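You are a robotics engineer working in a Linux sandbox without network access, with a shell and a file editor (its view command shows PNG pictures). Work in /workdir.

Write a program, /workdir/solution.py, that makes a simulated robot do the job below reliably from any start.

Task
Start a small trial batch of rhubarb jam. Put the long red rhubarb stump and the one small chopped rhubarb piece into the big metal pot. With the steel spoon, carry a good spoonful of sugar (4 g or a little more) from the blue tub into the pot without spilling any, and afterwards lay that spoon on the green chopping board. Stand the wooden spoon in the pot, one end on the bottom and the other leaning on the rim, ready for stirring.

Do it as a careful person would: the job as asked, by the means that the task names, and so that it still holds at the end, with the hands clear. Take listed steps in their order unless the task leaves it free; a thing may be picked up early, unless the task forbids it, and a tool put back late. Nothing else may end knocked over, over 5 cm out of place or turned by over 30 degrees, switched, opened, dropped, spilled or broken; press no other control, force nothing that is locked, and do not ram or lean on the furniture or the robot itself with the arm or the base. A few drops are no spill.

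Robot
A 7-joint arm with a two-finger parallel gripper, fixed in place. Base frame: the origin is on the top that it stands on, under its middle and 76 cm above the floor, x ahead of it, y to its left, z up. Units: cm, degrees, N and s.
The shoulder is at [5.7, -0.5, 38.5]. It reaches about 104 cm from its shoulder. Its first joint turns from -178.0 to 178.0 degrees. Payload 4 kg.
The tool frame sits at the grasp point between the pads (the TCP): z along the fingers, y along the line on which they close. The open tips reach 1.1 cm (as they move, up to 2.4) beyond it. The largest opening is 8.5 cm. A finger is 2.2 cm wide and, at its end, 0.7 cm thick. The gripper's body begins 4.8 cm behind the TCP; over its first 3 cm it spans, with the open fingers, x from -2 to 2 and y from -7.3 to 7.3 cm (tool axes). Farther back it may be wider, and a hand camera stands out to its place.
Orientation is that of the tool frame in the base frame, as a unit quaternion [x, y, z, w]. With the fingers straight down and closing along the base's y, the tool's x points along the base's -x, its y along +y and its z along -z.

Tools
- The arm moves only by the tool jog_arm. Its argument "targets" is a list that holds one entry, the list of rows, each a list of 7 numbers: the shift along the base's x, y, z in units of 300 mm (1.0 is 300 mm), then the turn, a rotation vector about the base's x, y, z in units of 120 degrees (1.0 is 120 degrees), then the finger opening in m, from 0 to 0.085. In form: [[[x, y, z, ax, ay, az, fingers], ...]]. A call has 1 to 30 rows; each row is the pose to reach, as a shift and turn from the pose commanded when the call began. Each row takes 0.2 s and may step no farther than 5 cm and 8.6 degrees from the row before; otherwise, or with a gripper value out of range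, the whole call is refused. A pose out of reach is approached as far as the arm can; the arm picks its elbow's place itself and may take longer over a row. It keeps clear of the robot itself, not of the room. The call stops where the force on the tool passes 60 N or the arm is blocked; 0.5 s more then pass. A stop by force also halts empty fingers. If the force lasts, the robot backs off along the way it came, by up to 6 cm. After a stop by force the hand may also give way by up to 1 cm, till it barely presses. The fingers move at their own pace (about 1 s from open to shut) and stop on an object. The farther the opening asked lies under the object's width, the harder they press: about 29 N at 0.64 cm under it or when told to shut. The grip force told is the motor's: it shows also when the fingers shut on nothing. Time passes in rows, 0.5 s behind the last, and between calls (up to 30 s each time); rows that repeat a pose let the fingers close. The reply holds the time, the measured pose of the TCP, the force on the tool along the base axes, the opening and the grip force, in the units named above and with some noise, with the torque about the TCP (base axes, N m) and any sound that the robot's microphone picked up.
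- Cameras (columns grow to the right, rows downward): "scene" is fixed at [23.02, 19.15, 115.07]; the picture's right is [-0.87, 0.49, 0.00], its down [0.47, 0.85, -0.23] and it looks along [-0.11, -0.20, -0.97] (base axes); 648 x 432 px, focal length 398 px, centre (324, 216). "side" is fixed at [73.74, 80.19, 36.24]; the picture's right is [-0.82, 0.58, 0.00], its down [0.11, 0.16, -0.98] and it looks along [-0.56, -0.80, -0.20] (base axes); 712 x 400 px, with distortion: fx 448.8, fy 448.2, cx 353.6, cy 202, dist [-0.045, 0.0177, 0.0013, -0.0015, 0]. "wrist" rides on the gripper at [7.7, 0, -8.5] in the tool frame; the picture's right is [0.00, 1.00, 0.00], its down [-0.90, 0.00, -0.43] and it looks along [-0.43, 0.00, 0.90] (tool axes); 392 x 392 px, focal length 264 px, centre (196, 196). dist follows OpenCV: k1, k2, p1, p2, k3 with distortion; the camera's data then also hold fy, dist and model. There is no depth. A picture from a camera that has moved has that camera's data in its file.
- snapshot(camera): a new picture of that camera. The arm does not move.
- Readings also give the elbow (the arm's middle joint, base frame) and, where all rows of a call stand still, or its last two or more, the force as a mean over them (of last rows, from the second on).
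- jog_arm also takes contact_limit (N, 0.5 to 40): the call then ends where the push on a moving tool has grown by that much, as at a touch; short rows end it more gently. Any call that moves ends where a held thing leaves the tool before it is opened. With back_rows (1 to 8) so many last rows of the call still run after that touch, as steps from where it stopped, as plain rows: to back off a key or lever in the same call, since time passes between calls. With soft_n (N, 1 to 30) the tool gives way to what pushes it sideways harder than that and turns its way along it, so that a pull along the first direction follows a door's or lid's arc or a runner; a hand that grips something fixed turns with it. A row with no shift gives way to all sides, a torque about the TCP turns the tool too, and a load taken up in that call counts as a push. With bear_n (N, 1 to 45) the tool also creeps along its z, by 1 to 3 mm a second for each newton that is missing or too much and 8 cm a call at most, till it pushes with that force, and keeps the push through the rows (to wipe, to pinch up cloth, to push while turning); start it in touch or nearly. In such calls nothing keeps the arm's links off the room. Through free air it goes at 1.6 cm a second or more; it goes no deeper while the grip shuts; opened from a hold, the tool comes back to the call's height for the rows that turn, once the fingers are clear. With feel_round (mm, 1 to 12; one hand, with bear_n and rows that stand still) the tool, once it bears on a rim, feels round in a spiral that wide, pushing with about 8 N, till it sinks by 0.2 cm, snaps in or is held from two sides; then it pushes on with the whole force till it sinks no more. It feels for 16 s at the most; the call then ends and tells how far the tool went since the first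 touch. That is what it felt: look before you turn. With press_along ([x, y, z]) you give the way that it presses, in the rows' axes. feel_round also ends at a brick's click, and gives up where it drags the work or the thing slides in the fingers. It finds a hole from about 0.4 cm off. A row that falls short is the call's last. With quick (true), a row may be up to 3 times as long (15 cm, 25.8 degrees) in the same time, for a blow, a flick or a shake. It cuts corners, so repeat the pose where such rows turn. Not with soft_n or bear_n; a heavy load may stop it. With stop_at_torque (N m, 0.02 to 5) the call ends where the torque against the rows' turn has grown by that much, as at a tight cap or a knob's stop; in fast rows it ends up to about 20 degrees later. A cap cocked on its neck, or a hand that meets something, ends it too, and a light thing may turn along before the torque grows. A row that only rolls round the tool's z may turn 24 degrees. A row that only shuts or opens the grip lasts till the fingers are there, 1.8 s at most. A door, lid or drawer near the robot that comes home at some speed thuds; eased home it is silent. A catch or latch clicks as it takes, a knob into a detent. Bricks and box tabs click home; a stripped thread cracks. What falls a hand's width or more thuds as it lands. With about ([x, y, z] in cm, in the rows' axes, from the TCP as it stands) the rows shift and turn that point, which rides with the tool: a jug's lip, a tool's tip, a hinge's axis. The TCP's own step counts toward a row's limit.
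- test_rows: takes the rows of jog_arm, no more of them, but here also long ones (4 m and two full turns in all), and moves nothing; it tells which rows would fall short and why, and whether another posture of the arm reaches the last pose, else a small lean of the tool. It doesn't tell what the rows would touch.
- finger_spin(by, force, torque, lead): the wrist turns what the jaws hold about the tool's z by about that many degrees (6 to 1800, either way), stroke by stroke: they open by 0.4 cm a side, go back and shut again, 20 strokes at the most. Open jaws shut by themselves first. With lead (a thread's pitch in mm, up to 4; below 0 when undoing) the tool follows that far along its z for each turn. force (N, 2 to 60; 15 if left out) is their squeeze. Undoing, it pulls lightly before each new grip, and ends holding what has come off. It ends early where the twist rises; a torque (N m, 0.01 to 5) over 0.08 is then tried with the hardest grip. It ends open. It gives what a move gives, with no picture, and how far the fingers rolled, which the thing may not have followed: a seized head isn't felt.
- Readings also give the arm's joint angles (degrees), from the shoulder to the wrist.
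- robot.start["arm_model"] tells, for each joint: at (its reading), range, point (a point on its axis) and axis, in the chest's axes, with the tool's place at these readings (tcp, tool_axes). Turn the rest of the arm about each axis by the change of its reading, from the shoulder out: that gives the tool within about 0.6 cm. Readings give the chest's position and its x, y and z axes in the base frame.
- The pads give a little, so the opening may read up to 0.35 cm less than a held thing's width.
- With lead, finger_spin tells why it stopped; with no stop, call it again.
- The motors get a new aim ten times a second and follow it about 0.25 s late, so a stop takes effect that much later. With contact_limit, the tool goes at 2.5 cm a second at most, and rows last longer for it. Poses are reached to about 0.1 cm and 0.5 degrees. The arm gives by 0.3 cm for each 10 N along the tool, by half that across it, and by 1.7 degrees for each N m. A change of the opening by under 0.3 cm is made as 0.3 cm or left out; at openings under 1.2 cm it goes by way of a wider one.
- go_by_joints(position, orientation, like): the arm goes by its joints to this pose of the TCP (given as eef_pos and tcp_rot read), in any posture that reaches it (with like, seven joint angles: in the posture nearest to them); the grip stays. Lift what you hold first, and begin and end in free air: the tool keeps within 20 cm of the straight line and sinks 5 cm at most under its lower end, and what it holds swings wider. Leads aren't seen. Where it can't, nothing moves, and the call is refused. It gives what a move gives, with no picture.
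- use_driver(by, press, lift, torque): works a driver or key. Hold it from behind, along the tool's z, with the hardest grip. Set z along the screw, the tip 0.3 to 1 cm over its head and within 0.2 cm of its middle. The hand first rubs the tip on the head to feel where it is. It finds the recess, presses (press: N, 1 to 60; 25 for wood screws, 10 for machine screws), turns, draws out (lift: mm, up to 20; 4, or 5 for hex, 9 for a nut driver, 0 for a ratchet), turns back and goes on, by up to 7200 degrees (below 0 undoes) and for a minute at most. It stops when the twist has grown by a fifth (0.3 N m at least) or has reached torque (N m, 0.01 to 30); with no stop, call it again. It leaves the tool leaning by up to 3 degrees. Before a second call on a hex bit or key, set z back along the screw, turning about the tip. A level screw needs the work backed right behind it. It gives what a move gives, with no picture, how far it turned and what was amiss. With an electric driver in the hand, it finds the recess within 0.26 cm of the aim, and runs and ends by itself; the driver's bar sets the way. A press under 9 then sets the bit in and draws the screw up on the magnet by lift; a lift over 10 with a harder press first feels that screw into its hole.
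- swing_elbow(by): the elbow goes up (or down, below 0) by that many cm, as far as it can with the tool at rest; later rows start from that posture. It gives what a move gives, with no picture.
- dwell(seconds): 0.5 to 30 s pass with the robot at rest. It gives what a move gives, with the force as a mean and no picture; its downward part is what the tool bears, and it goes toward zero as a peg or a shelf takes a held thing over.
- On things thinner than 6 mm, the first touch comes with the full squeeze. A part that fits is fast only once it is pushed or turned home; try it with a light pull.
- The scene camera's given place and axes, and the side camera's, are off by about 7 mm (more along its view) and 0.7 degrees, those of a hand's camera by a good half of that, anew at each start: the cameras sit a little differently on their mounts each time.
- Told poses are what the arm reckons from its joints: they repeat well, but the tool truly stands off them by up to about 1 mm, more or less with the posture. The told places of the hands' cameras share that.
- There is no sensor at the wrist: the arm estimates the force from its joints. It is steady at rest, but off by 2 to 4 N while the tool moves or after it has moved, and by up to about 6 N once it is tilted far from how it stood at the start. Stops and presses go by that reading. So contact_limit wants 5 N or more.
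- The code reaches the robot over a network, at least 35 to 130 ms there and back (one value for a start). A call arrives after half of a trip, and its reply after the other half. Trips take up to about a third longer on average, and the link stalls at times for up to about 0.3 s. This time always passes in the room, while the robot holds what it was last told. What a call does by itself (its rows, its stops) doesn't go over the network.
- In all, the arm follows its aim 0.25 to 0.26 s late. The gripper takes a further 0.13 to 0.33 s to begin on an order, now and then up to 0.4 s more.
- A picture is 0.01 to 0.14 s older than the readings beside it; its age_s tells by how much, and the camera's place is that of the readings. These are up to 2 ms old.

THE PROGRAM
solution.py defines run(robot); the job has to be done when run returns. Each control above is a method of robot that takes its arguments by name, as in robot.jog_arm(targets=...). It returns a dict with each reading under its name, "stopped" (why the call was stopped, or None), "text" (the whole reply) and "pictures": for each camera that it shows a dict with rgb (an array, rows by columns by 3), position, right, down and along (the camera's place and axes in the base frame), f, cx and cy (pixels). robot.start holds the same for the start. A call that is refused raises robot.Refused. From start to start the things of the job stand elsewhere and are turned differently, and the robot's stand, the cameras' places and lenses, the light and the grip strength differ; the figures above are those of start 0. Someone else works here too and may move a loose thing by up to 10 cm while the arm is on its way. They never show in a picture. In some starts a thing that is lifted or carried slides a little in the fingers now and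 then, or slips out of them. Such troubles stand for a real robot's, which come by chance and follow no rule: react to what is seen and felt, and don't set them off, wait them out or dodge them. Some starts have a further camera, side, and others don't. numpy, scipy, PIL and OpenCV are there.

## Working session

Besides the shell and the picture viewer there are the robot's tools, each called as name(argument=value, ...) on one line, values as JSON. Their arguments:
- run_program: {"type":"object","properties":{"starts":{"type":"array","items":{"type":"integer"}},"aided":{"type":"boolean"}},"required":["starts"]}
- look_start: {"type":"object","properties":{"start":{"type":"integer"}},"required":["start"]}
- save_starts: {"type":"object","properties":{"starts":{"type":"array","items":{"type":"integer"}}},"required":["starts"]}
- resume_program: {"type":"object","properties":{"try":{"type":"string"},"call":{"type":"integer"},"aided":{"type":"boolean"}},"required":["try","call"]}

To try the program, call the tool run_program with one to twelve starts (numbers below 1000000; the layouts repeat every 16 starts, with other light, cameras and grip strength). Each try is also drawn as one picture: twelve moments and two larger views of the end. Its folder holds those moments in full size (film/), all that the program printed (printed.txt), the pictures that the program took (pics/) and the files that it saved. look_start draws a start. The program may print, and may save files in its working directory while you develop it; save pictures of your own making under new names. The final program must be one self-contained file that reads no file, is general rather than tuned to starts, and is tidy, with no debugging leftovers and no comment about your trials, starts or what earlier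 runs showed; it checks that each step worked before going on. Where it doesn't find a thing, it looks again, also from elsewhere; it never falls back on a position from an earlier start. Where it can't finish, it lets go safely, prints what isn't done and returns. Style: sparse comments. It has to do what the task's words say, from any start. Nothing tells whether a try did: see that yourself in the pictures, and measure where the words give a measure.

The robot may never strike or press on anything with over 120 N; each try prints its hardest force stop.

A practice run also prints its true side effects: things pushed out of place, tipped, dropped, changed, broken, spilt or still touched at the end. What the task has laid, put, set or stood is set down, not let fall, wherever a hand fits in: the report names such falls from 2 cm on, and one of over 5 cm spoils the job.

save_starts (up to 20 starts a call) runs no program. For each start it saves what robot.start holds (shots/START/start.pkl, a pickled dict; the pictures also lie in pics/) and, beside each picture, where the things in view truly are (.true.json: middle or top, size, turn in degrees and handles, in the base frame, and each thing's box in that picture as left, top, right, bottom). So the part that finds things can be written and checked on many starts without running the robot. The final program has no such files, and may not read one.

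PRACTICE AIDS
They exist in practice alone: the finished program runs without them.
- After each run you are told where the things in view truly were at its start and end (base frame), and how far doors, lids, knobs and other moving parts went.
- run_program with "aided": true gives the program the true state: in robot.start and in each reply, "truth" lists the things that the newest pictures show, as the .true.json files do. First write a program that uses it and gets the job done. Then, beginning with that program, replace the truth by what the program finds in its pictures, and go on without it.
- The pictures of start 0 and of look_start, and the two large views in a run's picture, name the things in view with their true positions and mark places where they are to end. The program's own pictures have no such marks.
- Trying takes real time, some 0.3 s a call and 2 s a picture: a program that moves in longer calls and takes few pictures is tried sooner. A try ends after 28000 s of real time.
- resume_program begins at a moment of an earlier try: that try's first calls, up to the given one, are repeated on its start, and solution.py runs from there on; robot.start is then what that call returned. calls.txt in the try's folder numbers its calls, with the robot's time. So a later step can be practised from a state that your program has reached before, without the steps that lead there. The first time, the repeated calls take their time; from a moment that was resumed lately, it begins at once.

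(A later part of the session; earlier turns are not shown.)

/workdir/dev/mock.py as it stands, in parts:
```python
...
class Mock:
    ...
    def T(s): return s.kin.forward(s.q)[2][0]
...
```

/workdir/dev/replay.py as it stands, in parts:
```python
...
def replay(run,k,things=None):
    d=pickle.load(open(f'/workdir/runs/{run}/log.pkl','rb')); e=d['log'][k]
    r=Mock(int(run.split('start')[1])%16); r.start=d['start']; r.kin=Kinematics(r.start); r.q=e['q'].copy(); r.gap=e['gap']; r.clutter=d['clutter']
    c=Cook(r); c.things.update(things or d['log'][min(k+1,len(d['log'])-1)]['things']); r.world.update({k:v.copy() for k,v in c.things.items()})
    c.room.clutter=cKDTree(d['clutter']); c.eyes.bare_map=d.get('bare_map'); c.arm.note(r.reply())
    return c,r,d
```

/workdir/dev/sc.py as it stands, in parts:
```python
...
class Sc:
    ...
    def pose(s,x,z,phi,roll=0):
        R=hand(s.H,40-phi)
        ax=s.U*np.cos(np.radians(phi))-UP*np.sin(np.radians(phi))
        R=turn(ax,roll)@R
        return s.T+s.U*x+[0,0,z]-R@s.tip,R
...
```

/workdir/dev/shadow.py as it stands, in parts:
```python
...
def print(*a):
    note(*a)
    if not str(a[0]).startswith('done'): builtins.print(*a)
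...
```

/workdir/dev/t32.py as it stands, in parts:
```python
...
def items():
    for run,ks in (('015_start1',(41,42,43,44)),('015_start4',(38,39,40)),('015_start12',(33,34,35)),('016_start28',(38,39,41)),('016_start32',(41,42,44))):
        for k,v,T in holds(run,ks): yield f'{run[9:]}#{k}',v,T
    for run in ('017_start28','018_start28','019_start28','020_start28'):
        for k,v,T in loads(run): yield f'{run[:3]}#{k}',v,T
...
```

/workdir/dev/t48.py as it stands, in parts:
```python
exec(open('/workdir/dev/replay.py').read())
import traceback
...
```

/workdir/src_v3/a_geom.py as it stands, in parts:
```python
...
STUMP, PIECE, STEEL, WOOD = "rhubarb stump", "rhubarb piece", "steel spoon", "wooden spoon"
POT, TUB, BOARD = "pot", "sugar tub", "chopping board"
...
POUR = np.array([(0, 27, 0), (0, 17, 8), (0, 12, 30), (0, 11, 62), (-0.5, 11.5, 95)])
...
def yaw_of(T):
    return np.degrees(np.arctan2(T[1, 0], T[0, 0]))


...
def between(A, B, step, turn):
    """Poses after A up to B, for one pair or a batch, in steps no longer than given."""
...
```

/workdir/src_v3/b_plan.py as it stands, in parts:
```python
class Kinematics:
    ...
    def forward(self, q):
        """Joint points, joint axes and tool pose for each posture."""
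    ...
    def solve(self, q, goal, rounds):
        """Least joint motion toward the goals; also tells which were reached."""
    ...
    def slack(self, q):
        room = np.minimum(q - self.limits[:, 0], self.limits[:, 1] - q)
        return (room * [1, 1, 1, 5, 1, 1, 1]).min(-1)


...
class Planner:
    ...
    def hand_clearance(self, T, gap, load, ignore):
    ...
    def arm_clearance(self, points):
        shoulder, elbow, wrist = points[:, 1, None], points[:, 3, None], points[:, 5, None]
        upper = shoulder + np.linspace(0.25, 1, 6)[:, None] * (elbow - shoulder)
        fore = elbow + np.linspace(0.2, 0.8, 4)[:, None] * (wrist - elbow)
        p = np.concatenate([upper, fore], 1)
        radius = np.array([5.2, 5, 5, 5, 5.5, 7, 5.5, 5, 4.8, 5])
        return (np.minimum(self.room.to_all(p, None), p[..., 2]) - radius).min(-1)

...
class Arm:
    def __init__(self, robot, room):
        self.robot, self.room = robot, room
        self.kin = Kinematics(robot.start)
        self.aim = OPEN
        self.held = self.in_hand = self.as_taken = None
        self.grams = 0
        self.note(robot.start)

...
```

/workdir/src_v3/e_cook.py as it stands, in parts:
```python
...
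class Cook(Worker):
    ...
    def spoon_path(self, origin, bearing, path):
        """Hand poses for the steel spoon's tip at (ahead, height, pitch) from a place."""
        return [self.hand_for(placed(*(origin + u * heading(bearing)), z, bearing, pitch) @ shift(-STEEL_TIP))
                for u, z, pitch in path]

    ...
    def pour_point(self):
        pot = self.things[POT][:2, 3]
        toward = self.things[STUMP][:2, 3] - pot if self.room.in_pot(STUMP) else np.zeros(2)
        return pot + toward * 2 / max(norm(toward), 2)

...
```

run_program(starts=[58,59,60,61,62,63], aided=true)

```text
start 58: the program ran to its end; ended at 654 s after 301 calls; force stops 0; side effects: wooden spoon was dropped, not set down; picture: runs/024_start58/film.png
truly, at the start (base frame, cm): rhubarb stump middle [40.0, 28.3, 1.7], turned -76.0 degrees; stock pot middle [33.0, -4.0, 8.0], turned -45.0 degrees; rhubarb piece middle [32.2, 34.3, 1.6], turned -55.0 degrees; spoon middle [6.2, 27.3, 0.9], turned 128.0 degrees; sugar tub middle [18.0, -20.0, 7.3], turned -90.0 degrees; chopping board middle [32.6, 37.9, 0.4], turned -89.0 degrees; wooden spoon middle [32.0, 18.0, 0.8], turned 0.0 degrees; pot top [33.0, -4.0, 0.5], turned -45.0 degrees
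truly, at the end (base frame, cm): rhubarb stump middle [27.5, -7.5, 1.0], turned -160.0 degrees; stock pot middle [33.0, -4.0, 8.0], turned -45.0 degrees; rhubarb piece middle [27.4, 1.0, 1.3], turned -41.0 degrees; spoon middle [37.5, 38.8, 1.7], turned 94.0 degrees; sugar tub middle [18.0, -20.0, 7.3], turned -90.0 degrees; chopping board middle [33.0, 38.4, 0.4], turned -86.0 degrees; wooden spoon middle [34.4, -4.3, 9.6], turned -53.0 degrees; pot top [33.0, -4.0, 0.5], turned -45.0 degrees
truly, parts that move: shutter button slides from 0 (shut) to 2 (open) mm: -0 at the start, -0 to -0 on the way, -0 at the end; bucket handle turns from 0 (shut) to 251 (open) degrees: -0 at the start, -0 to -0 on the way, -0 at the end
setback: the rhubarb stump slipped out of the fingers
setback: the rhubarb piece slipped out of the fingers
setback: the steel spoon slipped out of the fingers
setback: the arm fell short of its aim
setback: no clear way to pour
setback: no clear way to pour
setback: no clear way to pour
setback: no clear way to pour
setback: no clear way to pour
setback: no clear way to pour
setback: no clear way to pour
setback: no clear way to pour
FAILED add_sugar ()
setback: the wooden spoon slipped out of the fingers
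setback: no clear way for the arm
setback: no clear way for the arm
setback: no clear way for the arm
setback: no clear way for the arm
setback: no clear way for the arm
setback: no clear way for the arm
setback: no clear way for the arm
setback: no clear way for the arm
setback: no clear way for the arm
FAILED stand_spoon ()

start 59: the program ran to its end; ended at 542 s after 243 calls; force stops 0; side effects: spilled 5 ml or g; spilled 5 ml, and the words allow no drop; stalk end was dropped, not set down; something was spilt; rhubarb stump was let fall 26 cm into its place; picture: runs/024_start59/film.png
truly, at the start (base frame, cm): rhubarb stump middle [40.0, 23.3, 1.7], turned -76.0 degrees; stock pot middle [33.0, -9.0, 8.0], turned -45.0 degrees; rhubarb piece middle [32.2, 29.3, 1.6], turned -55.0 degrees; spoon middle [5.3, 28.3, 0.9], turned -37.0 degrees; sugar tub middle [18.0, -25.0, 7.3], turned -90.0 degrees; chopping board middle [32.6, 32.9, 0.4], turned -89.0 degrees; wooden spoon middle [32.0, 13.0, 0.8], turned 0.0 degrees; pot top [33.0, -9.0, 0.5], turned -45.0 degrees
truly, at the end (base frame, cm): rhubarb stump middle [30.6, -2.4, 1.1], turned -175.0 degrees; stock pot middle [33.0, -9.0, 8.0], turned -45.0 degrees; rhubarb piece middle [31.5, -7.2, 1.3], turned -80.0 degrees; spoon middle [37.3, 33.1, 1.7], turned 90.0 degrees; sugar tub middle [18.0, -25.0, 7.3], turned -90.0 degrees; chopping board middle [32.6, 32.9, 0.4], turned -89.0 degrees; wooden spoon middle [31.9, -5.0, 10.6], turned -75.0 degrees; pot top [33.0, -9.0, 0.5], turned -45.0 degrees
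truly, parts that move: shutter button slides from 0 (shut) to 2 (open) mm: -0 at the start, -0 to -0 on the way, -0 at the end; bucket handle turns from 0 (shut) to 251 (open) degrees: -0 at the start, -0 to -0 on the way, -0 at the end
setback: the rhubarb stump slipped out of the fingers
the rhubarb stump fell into the pot and can't be reached to be set down properly
setback: the rhubarb piece slipped out of the fingers
setback: the steel spoon slipped out of the fingers
about 5.4 g of sugar on the spoon
setback: no clear way to pour
setback: no clear way to pour
setback: no clear way to pour
setback: no clear way to pour
setback: no clear way to pour
setback: no clear way to pour
setback: no clear way to pour
setback: no clear way to pour
setback: no clear way to pour
FAILED add_sugar ()
setback: the wooden spoon slipped out of the fingers

start 60: the program ran to its end; ended at 2679 s after 1240 calls; force stops 0; side effects: dessert spoon was dropped, not set down; spoon was let fall 19 cm into its place; picture: runs/024_start60/film.png
truly, at the start (base frame, cm): rhubarb stump middle [40.0, 28.3, 1.7], turned -76.0 degrees; stock pot middle [33.0, -4.0, 8.0], turned -45.0 degrees; rhubarb piece middle [32.2, 34.3, 1.6], turned -55.0 degrees; spoon middle [9.1, 33.7, 0.9], turned 163.0 degrees; sugar tub middle [18.0, -20.0, 7.3], turned -90.0 degrees; chopping board middle [32.6, 37.9, 0.4], turned -89.0 degrees; wooden spoon middle [32.0, 18.0, 0.8], turned 0.0 degrees; pot top [33.0, -4.0, 0.5], turned -45.0 degrees
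truly, at the end (base frame, cm): rhubarb stump middle [28.4, -4.0, 1.4], turned -176.0 degrees; stock pot middle [33.0, -4.0, 8.0], turned -45.0 degrees; rhubarb piece middle [29.2, -10.2, 1.6], turned 155.0 degrees; spoon middle [33.2, -2.4, 1.4], turned 113.0 degrees; sugar tub middle [18.0, -20.0, 7.3], turned -90.0 degrees; chopping board middle [32.6, 37.9, 0.4], turned -89.0 degrees; wooden spoon middle [30.5, -6.6, 10.3], turned 45.0 degrees; pot top [33.0, -4.0, 0.5], turned -45.0 degrees
truly, parts that move: shutter button slides from 0 (shut) to 2 (open) mm: -0 at the start, -0 to -0 on the way, -0 at the end; bucket handle turns from 0 (shut) to 251 (open) degrees: -0 at the start, -0 to -0 on the way, -0 at the end
setback: the rhubarb stump slipped out of the fingers
setback: the rhubarb piece slipped out of the fingers
setback: the rhubarb piece is nowhere to be seen
setback: the rhubarb piece is nowhere to be seen
setback: the rhubarb piece is nowhere to be seen
setback: the rhubarb piece is nowhere to be seen
setback: the rhubarb piece is nowhere to be seen
setback: the rhubarb piece is nowhere to be seen
setback: the rhubarb piece is nowhere to be seen
setback: the rhubarb piece is nowhere to be seen
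setback: the rhubarb piece is nowhere to be seen
FAILED add_rhubarb ('rhubarb piece',)
setback: the steel spoon slipped out of the fingers
setback: no clear way for the arm
setback: no clear way for the arm
setback: no clear way for the arm
setback: no clear way for the arm
setback: no clear way for the arm
setback: no clear way for the arm
setback: no clear way for the arm
setback: no clear way for the arm
setback: no clear way for the arm
FAILED add_sugar ()
setback: no clear way for the arm
setback: no clear way for the arm
setback: no clear way for the arm
setback: no clear way for the arm
setback: no clear way for the arm
setback: no clear way for the arm
setback: no clear way for the arm
setback: no clear way for the arm
setback: no clear way for the arm
setback: no clear way for the arm
FAILED lay_spoon ()
setback: the wooden spoon slipped out of the fingers
setback: the wooden spoon has been moved
setback: the wooden spoon has been moved

start 61: the program ran to its end; ended at 4053 s after 1869 calls; force stops 0; side effects: piece on the floor; stalk end on the floor; picture: runs/024_start61/film.png
truly, at the start (base frame, cm): rhubarb stump middle [40.0, 28.3, 1.7], turned -76.0 degrees; stock pot middle [33.0, -4.0, 8.0], turned -45.0 degrees; rhubarb piece middle [32.2, 34.3, 1.6], turned -55.0 degrees; spoon middle [7.7, 35.7, 0.9], turned -128.0 degrees; sugar tub middle [18.0, -20.0, 7.3], turned -90.0 degrees; chopping board middle [32.6, 37.9, 0.4], turned -89.0 degrees; wooden spoon middle [32.0, 18.0, 0.8], turned 0.0 degrees; pot top [33.0, -4.0, 0.5], turned -45.0 degrees
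truly, at the end (base frame, cm): rhubarb stump middle [81.0, 14.7, -75.4], turned 81.0 degrees; stock pot middle [33.0, -4.0, 8.0], turned -45.0 degrees; rhubarb piece middle [32.1, -22.5, -75.2], turned -31.0 degrees; spoon middle [37.7, 38.1, 1.7], turned 102.0 degrees; sugar tub middle [18.0, -20.0, 7.3], turned -90.0 degrees; chopping board middle [32.6, 37.9, 0.4], turned -89.0 degrees; wooden spoon middle [32.2, 14.6, 0.8], turned 11.0 degrees; pot top [33.0, -4.0, 0.5], turned -45.0 degrees
truly, parts that move: bucket handle turns from 0 (shut) to 251 (open) degrees: -0 at the start, -0 to -0 on the way, -0 at the end; shutter button slides from 0 (shut) to 2 (open) mm: -0 at the start, -0 to -0 on the way, -0 at the end
setback: the rhubarb stump slipped out of the fingers
setback: the rhubarb stump is nowhere to be seen
setback: the rhubarb stump is nowhere to be seen
setback: the rhubarb stump is nowhere to be seen
setback: the rhubarb stump is nowhere to be seen
setback: the rhubarb stump is nowhere to be seen
setback: the rhubarb stump is nowhere to be seen
setback: the rhubarb stump is nowhere to be seen
setback: the rhubarb stump is nowhere to be seen
setback: the rhubarb stump is nowhere to be seen
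FAILED add_rhubarb ('rhubarb stump',)
setback: the rhubarb piece slipped out of the fingers
setback: the rhubarb piece is nowhere to be seen
setback: the rhubarb piece is nowhere to be seen
setback: the rhubarb piece is nowhere to be seen
setback: the rhubarb piece is nowhere to be seen
setback: the rhubarb piece is nowhere to be seen
setback: the rhubarb piece is nowhere to be seen
setback: the rhubarb piece is nowhere to be seen
setback: the rhubarb piece is nowhere to be seen
setback: the rhubarb piece is nowhere to be seen
FAILED add_rhubarb ('rhubarb piece',)
setback: the fingers missed the steel spoon
setback: the steel spoon slipped out of the fingers
about 7.0 g of sugar on the spoon
setback: the wooden spoon slipped out of the fingers
setback: no clear way for the arm
setback: no clear way for the arm
setback: no clear way for the arm
setback: no clear way for the arm
setback: no clear way for the arm
setback: no clear way for the arm
setback: no clear way for the arm
setback: no clear way for the arm
setback: no clear way for the arm
FAILED stand_spoon ()

start 62: the program ran to its end; ended at 1043 s after 531 calls; force stops 0; side effects: stalk end was dropped, not set down; piece was dropped, not set down; rhubarb stump was let fall 25 cm into its place; rhubarb piece was let fall 18 cm into its place; picture: runs/024_start62/film.png
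truly, at the start (base frame, cm): rhubarb stump middle [40.0, 23.3, 1.7], turned -76.0 degrees; stock pot middle [33.0, -9.0, 8.0], turned -45.0 degrees; rhubarb piece middle [32.2, 29.3, 1.6], turned -55.0 degrees; spoon middle [5.0, 39.7, 0.9], turned 177.0 degrees; sugar tub middle [18.0, -25.0, 7.3], turned -90.0 degrees; chopping board middle [32.6, 32.9, 0.4], turned -89.0 degrees; wooden spoon middle [32.0, 13.0, 0.8], turned 0.0 degrees; pot top [33.0, -9.0, 0.5], turned -45.0 degrees; rhubarb stalk middle [29.8, 58.7, 20.2], turned -89.0 degrees; rhubarb stalk middle [22.0, 62.8, 26.8], turned -81.0 degrees; rhubarb stalk middle [20.4, 60.2, 19.9], turned -140.0 degrees; rhubarb stalk middle [31.3, 67.0, 24.1], turned -28.0 degrees; rhubarb stalk middle [23.9, 58.9, 14.2], turned -85.0 degrees; rhubarb stalk middle [32.3, 66.1, 20.7], turned -71.0 degrees; rhubarb stalk middle [26.1, 67.6, 23.6], turned -17.0 degrees; rhubarb stalk middle [17.3, 64.8, 19.9], turned 171.0 degrees
truly, at the end (base frame, cm): rhubarb stump middle [29.5, 3.8, 0.6], turned -180.0 degrees; stock pot middle [29.8, -9.2, 8.0], turned -59.0 degrees; rhubarb piece middle [36.8, 21.9, 1.7], turned 57.0 degrees; spoon middle [37.7, 32.0, 1.7], turned 91.0 degrees; sugar tub middle [18.0, -25.0, 7.3], turned -90.0 degrees; chopping board middle [32.7, 32.9, 0.4], turned -89.0 degrees; wooden spoon middle [26.3, -11.2, 10.5], turned 30.0 degrees; pot top [29.8, -9.2, 0.5], turned -59.0 degrees
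truly, parts that move: shutter button slides from 0 (shut) to 2 (open) mm: -0 at the start, -0 to -0 on the way, -0 at the end; bucket handle turns from 0 (shut) to 251 (open) degrees: -0 at the start, -0 to -0 on the way, -0 at the end
setback: the rhubarb stump slipped out of the fingers
setback: the fingers missed the rhubarb stump
setback: the rhubarb stump slipped out of the fingers
setback: the rhubarb stump slipped out of the fingers
setback: the rhubarb stump slipped out of the fingers
setback: the fingers missed the rhubarb stump
setback: no clear way for the arm
setback: no clear way for the arm
setback: no clear way for the arm
setback: the arm was stopped: stopped in row 3: the held thing left the tool; the commanded pose is now the measured one
FAILED add_rhubarb ('rhubarb stump',)
setback: the rhubarb stump slipped out of the fingers
setback: the rhubarb piece slipped out of the fingers
setback: no clear way for the arm
setback: no clear way for the arm
setback: no clear way for the arm
setback: no clear way for the arm
setback: no clear way for the arm
setback: no clear way for the arm
setback: no clear way for the arm
setback: no clear way for the arm
setback: no clear way for the arm
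FAILED add_rhubarb ('rhubarb piece',)
setback: the steel spoon slipped out of the fingers
setback: the steel spoon has been moved
setback: the steel spoon has slid in the fingers
setback: no clear way for the arm
about 7.7 g of sugar on the spoon
setback: the wooden spoon slipped out of the fingers

start 63: the program ran to its end; ended at 638 s after 293 calls; force stops 0; side effects: none; picture: runs/024_start63/film.png
truly, at the start (base frame, cm): rhubarb stump middle [40.0, 18.3, 1.7], turned -76.0 degrees; stock pot middle [33.0, -14.0, 8.0], turned -45.0 degrees; rhubarb piece middle [32.2, 24.3, 1.6], turned -55.0 degrees; spoon middle [4.0, 31.1, 0.9], turned -33.0 degrees; sugar tub middle [18.0, -30.0, 7.3], turned -90.0 degrees; chopping board middle [32.6, 27.9, 0.4], turned -89.0 degrees; wooden spoon middle [32.0, 8.0, 0.8], turned 0.0 degrees; pot top [33.0, -14.0, 0.5], turned -45.0 degrees
truly, at the end (base frame, cm): rhubarb stump middle [28.1, -10.8, 1.0], turned 163.0 degrees; stock pot middle [33.0, -14.0, 8.0], turned -45.0 degrees; rhubarb piece middle [30.1, -15.4, 1.3], turned 61.0 degrees; spoon middle [37.0, 27.7, 1.7], turned 91.0 degrees; sugar tub middle [18.0, -30.0, 7.3], turned -90.0 degrees; chopping board middle [32.3, 27.6, 0.4], turned -90.0 degrees; wooden spoon middle [31.9, -9.6, 10.7], turned -75.0 degrees
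truly, parts that move: shutter button slides from 0 (shut) to 2 (open) mm: -0 at the start, -0 to -0 on the way, -0 at the end; bucket handle turns from 0 (shut) to 251 (open) degrees: -0 at the start, -0 to -0 on the way, -0 at the end
setback: the rhubarb stump slipped out of the fingers
setback: the rhubarb piece slipped out of the fingers
setback: the steel spoon slipped out of the fingers
setback: the steel spoon has slid in the fingers
about 8.4 g of sugar on the spoon
setback: the wooden spoon slipped out of the fingers
```

```bash
cd /workdir && cat dev/show.sh dev/replay.py; echo; sed -n '/DROP steel/,/FAILED/p' runs/024_start58/shadow.txt | uniq | head -50; echo ----; sed -n '/DROP steel/,/FAILED/p' runs/024_start59/shadow.txt | uniq | head -40
```

```text
# show.sh run from-regex to-regex
grep -vE "offset|^ +[0-9]/" /workdir/runs/$1/shadow.txt | awk -v a="$2" -v b="$3" '$0~a{on=1} on{print} on&&$0~b{exit}' | sed -E 's/ +/ /g; s/rhubarb //' | cut -c1-${4:-100}
exec(open('/workdir/dev/mock.py').read().rsplit("if __name__",1)[0])
def replay(run,k,things=None):
    d=pickle.load(open(f'/workdir/runs/{run}/log.pkl','rb')); e=d['log'][k]
    r=Mock(int(run.split('start')[1])%16); r.start=d['start']; r.kin=Kinematics(r.start); r.q=e['q'].copy(); r.gap=e['gap']; r.clutter=d['clutter']
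    c=Cook(r); c.things.update(things or d['log'][min(k+1,len(d['log'])-1)]['things']); r.world.update({k:v.copy() for k,v in c.things.items()})
    c.room.clutter=cKDTree(d['clutter']); c.eyes.bare_map=d.get('bare_map'); c.arm.note(r.reply())
    return c,r,d

DROP steel spoon in travel at [ 7.1 32.  22.1]
setback: the steel spoon slipped out of the fingers
   46/151 steel spoon     0.70 dx -0.24 dy  0.28 dz  0.00 yaw    1.9 [21.5  61.33]
   47/154 steel spoon     0.70 dx  0.31 dy  0.14 dz  0.00 yaw    0.8 [0.58 1.1 ]
   48/156 steel spoon     0.64 dx  0.10 dy  0.17 dz  0.00 yaw    0.7 [0.21 0.04]
   49/170 steel spoon     0.74 dx  0.35 dy  0.09 dz  0.10 yaw    0.4 [0.18 0.55]
   50/172 steel spoon     0.81 dx  0.23 dy -0.01 dz  0.10 yaw    0.5 [0.16 0.15]
   51/177 hold gap 0.88 change [-0.    0.06  0.  ] -0.0 roll 2 true centre [(array([-0.23,  0.01,  0.87]), 4)]
   52/182 sugar tub       0.52 dx -0.21 dy -0.09 [0.38 0.  ]
   53/183 hold gap 0.76 change [-2.73 -0.21 -0.86] 8.3 roll -7 true centre [(array([0.72, 0.21, 1.23]), 8)]
setback: the arm fell short of its aim
setback: no clear way to pour
FAILED add_sugar ()
----
DROP steel spoon in travel at [-10.6  36.7  25. ]
setback: the steel spoon slipped out of the fingers
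   38/122 steel spoon     0.74 dx  0.12 dy  0.02 dz  0.50 yaw    1.4 [19.19  7.53]
   39/124 steel spoon     0.74 dx  0.03 dy  0.20 dz  0.50 yaw    1.4 [0.2  0.03]
   40/126 steel spoon     0.75 dx -0.02 dy  0.22 dz  0.50 yaw    1.6 [0.05 0.18]
   41/139 steel spoon     0.72 dx -0.09 dy  0.06 dz  0.50 yaw    2.3 [0.16 0.41]
   42/141 steel spoon     0.68 dx -0.17 dy  0.12 dz  0.50 yaw    2.3 [0.11 0.03]
   43/146 hold gap 0.92 change [-0.01 -0.3   0.03] -0.3 roll -13 true centre [(array([0.09, 0.04, 0.77]), 14)]
   44/154 steel spoon     0.82 dx -0.16 dy  0.02 dz  0.10 yaw    0.4 [0.04 0.41]
   45/156 steel spoon     0.80 dx -0.28 dy  0.02 dz  0.10 yaw    1.3 [0.12 0.87]
   46/161 hold gap 0.92 change [0. 0. 0.] -0.0 roll 0 true centre [(array([0.08, 0.01, 0.78]), 3)]
   47/166 sugar tub       0.57 dx -0.03 dy  0.14 [0.29 0.  ]
   48/167 hold gap 0.92 change [-0.    0.03  0.  ] -0.0 roll 1 true centre [(array([ 0.06, -0.04,  0.69]), 3)]
   49/172 hold gap 0.92 change [-0.58  0.35 -0.15] 0.6 roll 14 true centre [(array([ 0.49, -0.22,  0.66]), 6)]
   49/172 load 5.4
about 5.4 g of sugar on the spoon
setback: no clear way to pour
FAILED add_sugar ()
```

```bash
cd /workdir && sed -n '170,190p' runs/024_start58/calls.txt | cut -c1-400; ls runs/024_start58; cat > /tmp/a.py <<'E'
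exec(open('/workdir/dev/replay.py').read())
np.set_printoptions(precision=1,suppress=True,linewidth=200)
for run,k in (('024_start58',53),('024_start59',49),('024_start59',48)):
    c,r,d=replay(run,k); e=d['log'][k]
    print(run,e['q'],e['pose'][:3,3],{n:(T[:3,3],round(yaw_of(T))) for n,T in e['things'].items()})
    print(e['in_hand'].round(2), yaw_of(e['pose']@e['in_hand']))
E
python /tmp/a.py
```

```text
170 345.1 s jog_arm
171 346.6 s jog_arm
172 349.0 s jog_arm
173 351.2 s jog_arm
174 354.9 s go_by_joints
175 358.2 s go_by_joints
176 360.2 s go_by_joints
177 360.7 s snapshot
178 363.2 s jog_arm
179 363.7 s snapshot
180 365.5 s jog_arm
181 368.3 s jog_arm
182 370.3 s jog_arm
183 373.3 s jog_arm
184 373.8 s snapshot
185 379.6 s go_by_joints
186 383.9 s go_by_joints
187 388.3 s go_by_joints
188 392.7 s go_by_joints
189 393.2 s snapshot
190 393.8 s snapshot
calls.txt
film
film.png
log.pkl
pics
printed.txt
shadow.txt
solution.py
024_start58 [  -6.6   29.7    0.4  111.7   21.6   74.  -155.5] [ 28.6 -13.7  26.6] {'pot': (array([32.7, -3.7,  0. ]), 136), 'sugar tub': (array([ 17.8, -20.1,   0. ]), 0), 'chopping board': (array([34.3, 38.7,  0. ]), -88), 'wooden spoon': (array([32.1, 18.7,  0. ]), 1), 'rhubarb stump': (array([27.1, -6.9,  0.5]), 20), 'rhubarb piece': (array([27.8,  0.8,  0.5]), -40)}
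[[ 0.8  0.   0.6  0.5]
 [-0.  -1.   0.  -0.1]
 [ 0.6 -0.  -0.8  3.9]
 [ 0.   0.   0.   1. ]] -150.18846410555273
024_start59 [-118.3   53.5  -42.6   92.7    7.9   76.2  135.8] [ 13.1 -33.3  21. ] {'pot': (array([33. , -8.8,  0. ]), 136), 'sugar tub': (array([ 18. , -24.9,   0. ]), 0), 'chopping board': (array([34.3, 33.1,  0. ]), -88), 'wooden spoon': (array([32.1, 13.1,  0. ]), 0), 'rhubarb stump': (array([30.5, -1.8,  0.5]), 179), 'rhubarb piece': (array([31.8, -7.2,  0.5]), 102)}
[[ 0.8  0.   0.6  0.4]
 [-0.  -1.   0.  -0. ]
 [ 0.6 -0.  -0.8  3.9]
 [ 0.   0.   0.   1. ]] 60.322191054452176
024_start59 [-110.1   46.   -28.1   84.7   -2.2   86.8  144.5] [ 11.9 -35.8  26.6] {'pot': (array([33. , -8.8,  0. ]), 136), 'sugar tub': (array([ 18. , -24.9,   0. ]), 0), 'chopping board': (array([34.3, 33.1,  0. ]), -88), 'wooden spoon': (array([32.1, 13.1,  0. ]), 0), 'rhubarb stump': (array([30.5, -1.8,  0.5]), 179), 'rhubarb piece': (array([31.8, -7.2,  0.5]), 102)}
[[ 0.8 -0.   0.6  0.4]
 [ 0.  -1.  -0.   0. ]
 [ 0.6  0.  -0.8  3.9]
 [ 0.   0.   0.   1. ]] 60.14838998877801
```

```bash
cd /workdir && cat > /tmp/a.py <<'E'
exec(open('/workdir/dev/replay.py').read())
np.set_printoptions(precision=1,suppress=True,linewidth=200)
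c,r,d=replay('024_start59',49,things=None); e=d['log'][49]
c.things.clear(); c.things.update(e['things'])
c.arm.held=STEEL; c.arm.as_taken=e['as_taken']
for nm,ih in (('before',e['in_hand']),('after',d['log'][50]['in_hand'])):
  c.arm.in_hand=ih; print(nm,ih.round(2))
  now=yaw_of(c.arm.pose@ih)
  for turn in range(-90,91,10):
    keys=np.array([c.arm.pose,*c.spoon_path(c.pour_point(),now+turn,POUR)])
    poses=np.concatenate([keys[None,:1]]+[between(keys[k],keys[k+1],3,10) for k in range(len(keys)-1)],1)
    cl=c.planner.hand_clearance(poses,c.arm.gap,c.arm.load,TUB)[0][0]
    q=c.arm.q[None]; sl=[];ac=[]
    for P in poses[0]:
        q,ok=c.arm.kin.solve(q,P[None],3); sl.append(c.arm.kin.slack(q)[0] if ok[0] else -99); ac.append(c.planner.arm_clearance(c.arm.kin.forward(q)[0])[0])
    print(turn,'hand',cl.min().round(1),cl.argmin(),len(cl),'slack',round(min(sl)),np.argmin(sl),'arm',round(min(ac),1),q[0].round())
E
python /tmp/a.py
```

```text
before [[ 0.8  0.   0.6  0.4]
 [-0.  -1.   0.  -0. ]
 [ 0.6 -0.  -0.8  3.9]
 [ 0.   0.   0.   1. ]]
-90 hand -6.2 10 27 slack -192 26 arm -4.8 [-367.  120. -202.   87.   -8.  161.  150.]
-80 hand -7.3 13 26 slack -642 25 arm -5.7 [-341.   91.  -86.  273.  138.  126.   67.]
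-70 hand -7.6 13 26 slack -642 25 arm -1.0 [  21.  104.  -66.  273. -224.  134.   88.]
-60 hand -5.3 13 25 slack -127 14 arm -0.1 [ -33.   64.  -52.   85. -151. -107.  152.]
-50 hand -1.0 12 24 slack -99 15 arm 1.4 [ 0. 51.  4. 88.  9. 95. 11.]
-40 hand 1.8 15 24 slack -53 13 arm 3.2 [ 6. 50.  4. 91. 13. 92. 14.]
-30 hand 2.0 13 23 slack -19 13 arm 8.7 [ 7. 48. -2. 95. 20. 90. 12.]
-20 hand 2.1 13 23 slack 7 14 arm 12.8 [ 9. 47. -7. 99. 26. 88. 11.]
-10 hand 2.2 13 23 slack 29 14 arm 13.6 [ 11.  46. -11. 104.  31.  85.  10.]
0 hand 2.2 12 23 slack 34 22 arm 14.1 [ 14.  44. -14. 109.  36.  83.   9.]
10 hand 2.3 12 23 slack 37 22 arm 14.2 [ 16.  43. -17. 115.  41.  80.   8.]
20 hand 2.4 12 23 slack 39 0 arm 14.2 [ 19.  41. -20. 122.  47.  77.   5.]
30 hand 2.4 12 24 slack 39 9 arm 13.9 [ 22.  40. -23. 128.  53.  75.   2.]
40 hand 2.4 12 24 slack 25 21 arm 13.7 [ 24.  40. -26. 135.  59.  73.  -2.]
50 hand 2.4 13 25 slack -1 22 arm 13.4 [ 27.  40. -29. 143.  65.  72.  -8.]
60 hand 2.4 14 26 slack -34 24 arm 12.8 [ 30.  42. -33. 151.  71.  72. -17.]
70 hand 1.9 24 26 slack -72 25 arm 12.3 [ 35.  47. -37. 159.  77.  74. -29.]
80 hand -2.1 25 27 slack -130 26 arm 12.1 [ 49.  60. -40. 171.  80.  76. -55.]
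90 hand -6.6 27 28 slack -99 24 arm 9.4 [ 55.  37.  10. 157. 109.  51. -39.]
after [[ 0.8  0.1  0.6 -0.2]
 [-0.1 -1.   0.3 -0.4]
 [ 0.7 -0.2 -0.7  3.6]
 [ 0.   0.   0.   1. ]]
-90 hand -6.1 10 27 slack -171 26 arm -10.4 [-346.  113. -225.   86.  -41.  147.  106.]
-80 hand -6.6 10 26 slack -176 25 arm -10.2 [-351.  119. -206.   87.  -36.  153.  128.]
-70 hand -7.7 14 26 slack -628 25 arm -9.5 [-216.  -68.  -66.  271.   36. -114.  143.]
-60 hand -7.7 13 25 slack -174 24 arm -10.7 [ -17.   56.  -33.   90. -332.  100.  349.]
-50 hand -5.7 12 24 slack -605 23 arm -8.2 [   6.  125.    2.  266.  -41. -154.  -25.]
-40 hand -2.5 13 24 slack -115 13 arm -0.1 [ -15.   58.  -46.   97. -140. -102.  165.]
-30 hand 0.6 13 23 slack -99 15 arm 6.6 [  -2.   50.  -31.  103. -142.  -93.  177.]
-20 hand 2.1 13 23 slack -99 15 arm 6.0 [ 49.  49.  40. 110.  10.  68.  41.]
-10 hand 2.2 13 23 slack -99 16 arm 6.8 [ 48.  44.  30. 116.  21.  64.  33.]
0 hand 2.3 12 23 slack -99 16 arm 6.9 [ 48.  41.  23. 122.  31.  60.  26.]
10 hand 2.3 12 23 slack -13 17 arm 6.8 [ 52.  39.  20. 128.  38.  55.  21.]
20 hand 2.4 11 23 slack -99 17 arm 6.3 [ 56.  38.  19. 135.  47.  50.  15.]
30 hand 2.4 12 24 slack -99 19 arm 4.7 [ 66.  38.  25. 143.  56.  42.  10.]
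40 hand 2.4 13 25 slack -99 20 arm 6.6 [ 57.  36.   7. 150.  72.  48.  -8.]
50 hand 1.1 22 25 slack -99 20 arm 3.0 [ 97.  57.  69. 160. -18.  -8. 105.]
60 hand -2.5 24 26 slack -133 24 arm 6.5 [ 76.  52.  32. 170. -46. -43. 119.]
70 hand -6.1 24 26 slack -99 21 arm 8.8 [ 42.  56.  42. 181.  -8. -90. 123.]
80 hand -9.2 26 27 slack -99 23 arm 10.7 [ -0.  19.  59. 186.  44. -84. 167.]
90 hand -9.2 27 28 slack -99 24 arm 5.9 [-60.   4. -33. 157.  31. -47. 175.]
```

```bash
cd /workdir && grep DROP runs/024_start*/shadow.txt | sed 's/runs.024_//; s/.shadow.txt//'; echo; sh dev/show.sh 024_start58 'DROP wood' FAILED | uniq | head -30; echo; sh dev/show.sh 024_start61 'DROP wood' FAILED | uniq | head -14; echo; sh dev/show.sh 024_start62 'DROP rhubarb stump' 'FAILED.*piece' | uniq | head -70
```

```text
start58:DROP rhubarb stump in jog at [31.3 -5.2 23.3]
start58:DROP rhubarb piece in travel at [37.   5.4 30.9]
start58:DROP steel spoon in travel at [ 7.1 32.  22.1]
start58:DROP wooden spoon in travel at [32.2 -2.1 39.1]
start59:DROP rhubarb stump in travel at [39.4 -0.5 29.5]
start59:DROP rhubarb piece in jog at [32.2 29.4 21.4]
start59:DROP steel spoon in travel at [-10.6  36.7  25. ]
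start59:DROP wooden spoon in travel at [35.4 -0.2 32.5]
start60:DROP rhubarb stump in travel at [40.1  5.2 29.8]
start60:DROP rhubarb piece in travel at [36.5 26.  24.8]
start60:DROP steel spoon in travel at [35.2  0.2 22.5]
start60:DROP wooden spoon in jog at [33.3 -1.4 36.7]
start61:DROP rhubarb stump in travel at [41.  10.  28.4]
start61:DROP rhubarb piece in travel at [38.   8.7 29.3]
start61:DROP steel spoon in jog at [ 4.4 35.1 12.7]
start61:DROP wooden spoon in travel at [30.5 17.1 23.6]
start62:DROP rhubarb stump in travel at [41.6  5.7 27.6]
start62:DROP rhubarb piece in travel at [34.4 25.9 22.7]
start62:DROP steel spoon in travel at [ 6.  39.7 22. ]
start62:DROP wooden spoon in travel at [33.9  2.9 29.2]
start63:DROP rhubarb stump in travel at [ 32.2 -12.3  32.8]
start63:DROP rhubarb piece in jog at [32.2 24.4 21.4]
start63:DROP steel spoon in travel at [ 5.7 36.8 24.4]
start63:DROP wooden spoon in travel at [ 34.1 -10.8  36. ]

DROP wooden spoon in travel at [32.2 -2.1 39.1]
setback: the wooden spoon slipped out of the fingers
 60/226 pot 0.57 dx -0.48 dy 0.16 dz 0.00 yaw 1.0 [0.22 0. ]
 60/226 wooden spoon 0.67 dx 0.56 dy 0.34 dz 8.67 yaw -1.0 [ 9.3 170. ]
setback: no clear way for the arm
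 61/228 pot 0.58 dx -0.47 dy 0.16 dz 0.00 yaw 1.0 [0.01 0. ]
 61/228 wooden spoon 0.67 dx 0.57 dy 0.34 dz 8.67 yaw -1.0 [0. 0.]
setback: no clear way for the arm
 62/230 pot 0.57 dx -0.63 dy 0.14 dz 0.00 yaw 1.0 [0.16 0. ]
 62/230 wooden spoon 0.67 dx 0.54 dy 0.23 dz 8.71 yaw -1.0 [0.14 0. ]
setback: no clear way for the arm
 63/234 pot 0.54 dx 0.44 dy 0.36 dz 0.00 yaw 1.0 
 63/234 sugar tub 0.40 dx 0.93 dy 0.20 
 63/234 chopping board 0.54 dx -0.65 dy 0.41 dz 0.00 yaw -0.1 
 63/234 wooden spoon 0.43 dx 1.55 dy 0.46 dz 8.71 yaw 0.4 
 63/234 steel spoon 0.41 dx 0.58 dy -0.40 dz 0.00 yaw 1.2 
 84/279 pot 0.63 dx 0.00 dy -0.28 dz 0.00 yaw 1.0 [0.77 0. ]
 84/279 wooden spoon 0.69 dx 1.04 dy -0.38 dz 8.65 yaw 1.6 [0.23 1.2 ]
setback: no clear way for the arm
 85/281 pot 0.65 dx -0.15 dy -0.35 dz 0.00 yaw 1.0 [0.17 0. ]
 85/281 wooden spoon 0.69 dx 0.84 dy -0.42 dz 8.63 yaw 1.6 [0.07 0. ]
setback: no clear way for the arm
 86/283 pot 0.64 dx -0.16 dy -0.35 dz 0.00 yaw 1.0 [0.01 0. ]
 86/283 wooden spoon 0.69 dx 0.84 dy -0.42 dz 8.63 yaw 1.6 [0. 0.]
setback: no clear way for the arm
 87/285 pot 0.63 dx 0.03 dy -0.29 dz 0.00 yaw 1.0 [0.2 0. ]
 87/285 wooden spoon 0.70 dx 1.16 dy -0.37 dz 8.68 yaw 1.6 [0.15 0. ]
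setback: no clear way for the arm
 88/289 pot 0.58 dx -0.61 dy 0.11 dz 0.00 yaw 1.0 [0.76 0. ]
 88/289 wooden spoon 0.65 dx 0.67 dy 0.17 dz 8.75 yaw -0.4 [0.32 2. ]

DROP wooden spoon in travel at [30.5 17.1 23.6]
setback: the wooden spoon slipped out of the fingers
 592/1807 pot 0.60 dx 0.05 dy -0.38 dz 0.00 yaw 1.0 [0.14 0. ]
 592/1807 wooden spoon 0.41 NOT FOUND dx -0.54 dy -0.47 dz 0.50 yaw 0.0 
 593/1809 pot 0.67 dx 0.14 dy -0.47 dz 0.00 yaw 1.0 [0.13 0. ]
 593/1809 wooden spoon 0.48 NOT FOUND dx -0.51 dy -0.57 dz 0.50 yaw 0.5 
 594/1811 wooden spoon 0.65 dx -0.09 dy -0.33 dz 0.50 yaw 0.1 [30.31 49.81]
setback: no clear way for the arm
 595/1814 pot 0.57 dx -0.45 dy -0.28 dz 0.00 yaw -1.0 
 595/1814 sugar tub 0.44 dx -0.57 dy 0.44 
 595/1814 chopping board 0.49 dx 0.66 dy -0.33 dz 0.00 yaw -0.8 
 595/1814 wooden spoon 0.40 dx -0.71 dy -0.18 dz 0.50 yaw 0.6 
 595/1814 steel spoon 0.39 dx -0.64 dy 0.51 dz 0.10 yaw -1.1 
setback: no clear way for the arm

DROP stump in travel at [41.6 5.7 27.6]
setback: the stump slipped out of the fingers
 25/65 stump 0.51 dx -0.21 dy -0.99 dz 1.30 yaw 175.3 [26.74 91.05]
 26/68 stump 0.53 dx -0.56 dy -0.57 dz 1.30 yaw 172.1 [0.54 3.19]
 27/70 stump 0.51 dx -0.68 dy -0.60 dz 1.30 yaw 170.9 [0.12 1.29]
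setback: the fingers missed the stump
 28/81 stump 0.61 dx -0.32 dy -0.99 dz 1.10 yaw 175.3 [0.84 6.54]
 29/85 stump 0.62 dx -0.60 dy -0.87 dz 1.10 yaw 173.9 [0.3 1.4]
 30/87 stump 0.55 dx -0.76 dy -0.91 dz 1.10 yaw 173.4 [0.17 0.55]
setback: the stump slipped out of the fingers
 31/96 stump 0.53 dx 0.07 dy -0.73 dz 1.20 yaw 175.8 [ 3.97 25.64]
 32/99 stump 0.47 dx -0.66 dy -0.51 dz 1.20 yaw 175.7 [0.76 0.06]
 33/101 stump 0.46 dx -0.69 dy -0.53 dz 1.20 yaw 174.3 [0.04 1.37]
setback: the stump slipped out of the fingers
 34/111 pot 0.79 dx 0.34 dy -0.05 dz 0.00 yaw -1.0 
 34/111 sugar tub 0.53 dx 0.34 dy -0.20 
 34/111 chopping board 0.71 dx 0.16 dy 0.31 dz 0.00 yaw 0.2 
 34/111 wooden spoon 0.72 dx 0.42 dy -0.20 dz 0.00 yaw -0.1 
 34/111 steel spoon 0.74 dx -0.37 dy -0.02 dz 0.00 yaw -1.2 
 55/161 stump 0.56 dx -0.11 dy -0.88 dz 1.30 yaw 177.8 [ 4.47 35.5 ]
 56/166 stump 0.49 dx -0.02 dy -0.72 dz 1.30 yaw 175.2 [0.19 2.64]
 57/168 stump 0.46 dx -0.03 dy -0.69 dz 1.30 yaw 175.2 [0.04 0. ]
setback: the stump slipped out of the fingers
 58/176 stump 0.49 NOT FOUND dx -0.02 dy -0.78 dz 1.30 yaw 176.3 
 61/182v stump 0.56 dx -0.02 dy -0.78 dz 1.30 yaw 176.3 [0. 0.]
 62/184 stump 0.51 dx 0.03 dy -0.74 dz 1.30 yaw 174.8 [0.06 1.53]
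 63/186 stump 0.48 dx -0.00 dy -0.71 dz 1.30 yaw 174.9 [0.05 0.18]
setback: the fingers missed the stump
 64/193 stump 0.46 NOT FOUND dx -0.04 dy -0.61 dz 1.30 yaw 173.9 
 67/199v stump 0.49 dx -0.05 dy -0.57 dz 1.30 yaw 174.0 [0.04 0.06]
setback: no clear way for the arm
 68/202 pot 0.73 dx 0.23 dy -0.08 dz 0.00 yaw 1.0 
 68/202 sugar tub 0.54 dx 0.12 dy -0.14 
 68/202 chopping board 0.72 dx 0.21 dy 0.28 dz 0.00 yaw 0.3 
 68/202 wooden spoon 0.73 dx 0.34 dy -0.20 dz 0.00 yaw -0.2 
 68/202 steel spoon 0.71 dx -0.35 dy 0.02 dz 0.00 yaw -0.9 
 89/251 stump 0.45 dx 0.04 dy -0.49 dz 1.30 yaw 175.2 [0.12 1.17]
 90/253 stump 0.48 dx -0.31 dy -0.47 dz 1.30 yaw 174.2 [0.36 0.98]
setback: the arm was stopped: stopped in row 3: the held thing left the tool; the commanded pose is 
FAILED add_('rhubarb stump',)
setback: the stump slipped out of the fingers
done: put the stump into the pot
 91/262 piece 0.79 dx 0.10 dy -0.00 dz 0.00 yaw -1.1 [0.19 0. ]
 92/264 piece 0.77 dx -0.02 dy 0.01 dz 0.00 yaw 1.1 [0.12 2.14]
DROP piece in travel at [34.4 25.9 22.7]
setback: the piece slipped out of the fingers
 93/272 piece 0.39 NOT FOUND dx 7.54 dy -20.82 dz -0.80 yaw -23.1 
 96/278v piece 0.39 dx 7.51 dy -20.70 dz -0.80 yaw -23.1 [0.12 0.01]
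setback: no clear way for the arm
 97/281 pot 0.74 dx 0.22 dy -0.01 dz 0.00 yaw 1.0 
 97/281 sugar tub 0.52 dx 0.16 dy -0.10 
 97/281 chopping board 0.70 dx 0.17 dy 0.29 dz 0.00 yaw 0.1 
 97/281 wooden spoon 0.73 dx 0.36 dy -0.10 dz 0.00 yaw -0.2 
 97/281 steel spoon 0.73 dx -0.41 dy -0.01 dz 0.00 yaw -0.8 
setback: no clear way for the arm
FAILED add_('rhubarb piece',)
```

```bash
cd /workdir && grep -l "slipped\|has slid" runs/0{0,1}*/printed.txt runs/02[0-2]*/printed.txt | while read f; do echo $f $(grep -c slipped $f) $(grep -m3 "slipped\|has slid" $f | tr '\n' '|'); done; ls runs | tr '\n' ' '
```

```text
runs/014_start12/printed.txt 1 setback: the steel spoon slipped out of the fingers|
runs/021_start53/printed.txt 2 setback: the steel spoon slipped out of the fingers|setback: the steel spoon slipped out of the fingers|
runs/021_start54/printed.txt 1 setback: the rhubarb stump slipped out of the fingers|
runs/022_start52/printed.txt 1 setback: the rhubarb stump slipped out of the fingers|
runs/022_start53/printed.txt 1 setback: the steel spoon slipped out of the fingers|
002_start3 004_start7 005_start12 006_start12 007_start12 008_start12 009_start12 010_start12 011_start12 012_start12 013_start0 013_start10 013_start4 014_start12 015_start1 015_start12 015_start4 016_start28 016_start32 017_start28 018_start28 019_start28 020_start28 021_start48 021_start49 021_start50 021_start51 021_start52 021_start53 021_start54 021_start55 022_start48 022_start52 022_start53 022_start54 022_start56 022_start57 023_start58 023_start59 023_start60 023_start61 023_start62 023_start63 024_start58 024_start59 024_start60 024_start61 024_start62 024_start63 
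```

View /workdir/runs/024_start62/film.png

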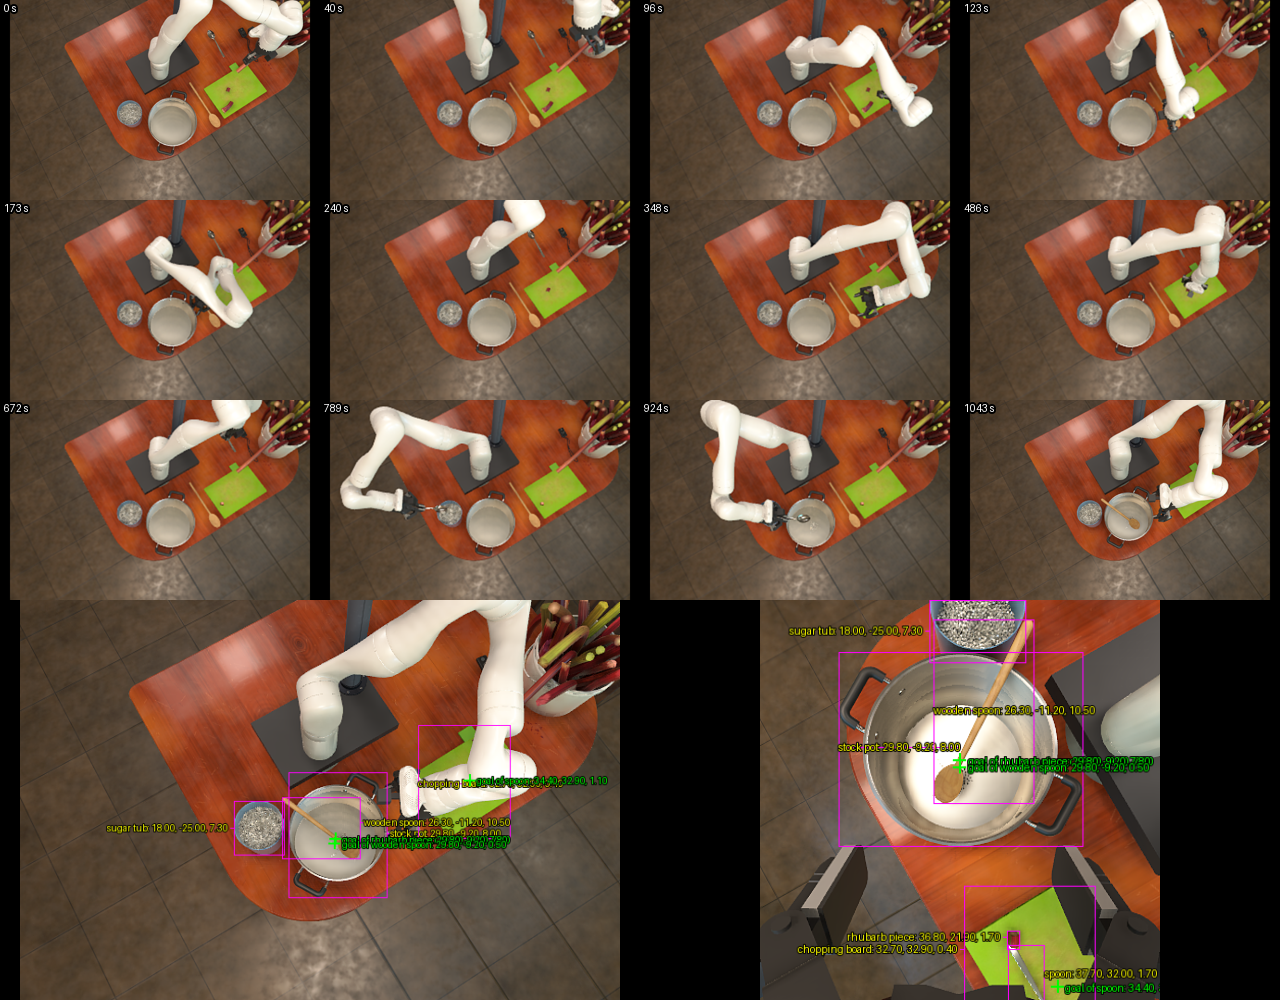

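```bash
cd /workdir && sh dev/show.sh 024_start62 'about 7.7' 'zzzz' | uniq | head -30; for r in 021_start53 021_start54 022_start52 022_start53; do echo == $r; grep -B2 -A2 slipped runs/$r/shadow.txt | sed -E 's/ +/ /g' | cut -c1-90; done; grep -h -i "moved\|someone" runs/024_start62/printed.txt
```

```text
about 7.7 g of sugar on the spoon
 149/465 pot 0.55 dx 0.14 dy -0.13 dz 0.00 yaw 1.0 [0.14 0. ]
 150/470 hold gap 0.88 change [-0.46 0. -0.08] -0.9 roll 0 true centre [(array([-0.02, 0.15, 0.79]),
 150/470 load 0.1
done: carry a spoonful of sugar into the pot
 151/473 chopping board 0.48 dx 0.21 dy 0.17 dz 0.00 yaw -0.1 [0.13 0.17]
 152/479 steel spoon 0.71 dx -0.11 dy -0.17 dz 0.10 yaw 0.1 [0.95 0.1 ]
done: lay the steel spoon on the board
 153/482 wooden spoon 0.78 dx 0.10 dy 0.06 dz 0.00 yaw -0.1 [0.31 0.16]
 154/484 wooden spoon 0.71 dx 0.06 dy 0.06 dz 0.00 yaw -0.2 [0.04 0.16]
DROP wooden spoon in travel at [33.9 2.9 29.2]
setback: the wooden spoon slipped out of the fingers
 155/494 pot 0.56 dx 0.24 dy 0.09 dz 0.00 yaw 1.0 [0.24 0. ]
 155/494 wooden spoon 0.67 dx 0.45 dy 0.07 dz 0.20 yaw -0.4 [ 18.99 169.4 ]
 156/497 wooden spoon 0.70 dx 0.32 dy 0.04 dz 0.20 yaw -0.0 [0.13 0.4 ]
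 157/499 wooden spoon 0.59 dx -0.17 dy 0.06 dz 0.20 yaw -0.0 [0.49 0. ]
 158/506 pot 0.65 dx -0.03 dy 0.28 dz 0.00 yaw -73.0 [ 3.28 88. ]
 159/512 pot 0.63 dx 0.03 dy 0.02 dz 0.00 yaw -73.0 [0.27 0. ]
 160/519 pot 0.70 dx 0.03 dy 0.02 dz 0.00 yaw -73.0 [0. 0.]
 160/519 wooden spoon 0.73 dx -0.63 dy -0.00 dz 10.17 yaw 0.0 [0.11 0.11]
done: stand the wooden spoon in the pot
== 021_start53
== 021_start54
== 022_start52
 24/59 rhubarb stump 0.71 dx -0.19 dy 0.15 dz 0.00 yaw -0.5 [0.14 0.55]
 25/65 pot 0.59 dx 0.07 dy 0.06 dz 0.00 yaw -1.0 [0.22 0. ]
setback: the rhubarb stump slipped out of the fingers
 26/70 rhubarb stump 0.65 dx -0.44 dy -0.32 dz 1.20 yaw -174.3 [ 4.45 134.23]
 27/72 rhubarb stump 0.50 dx -0.26 dy -0.60 dz 1.20 yaw 178.5 [0.33 7.2 ]
== 022_start53
 34/99 steel spoon 0.69 dx -0.06 dy 0.06 dz 0.00 yaw 1.0 [0.12 0.36]
 35/101 steel spoon 0.67 dx -0.01 dy 0.17 dz 0.00 yaw -0.0 [0.12 1. ]
setback: the steel spoon slipped out of the fingers
 36/110 steel spoon 0.81 dx 0.04 dy -0.02 dz 0.10 yaw -0.0 [8.53 0.06]
 37/113 steel spoon 0.68 dx 0.01 dy 0.14 dz 0.10 yaw 0.4 [0.17 0.36]
setback: the steel spoon has been movedgrep: runs/021_start53/shadow.txt: No such file or directory
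grep: runs/021_start54/shadow.txt: No such file or directory
```

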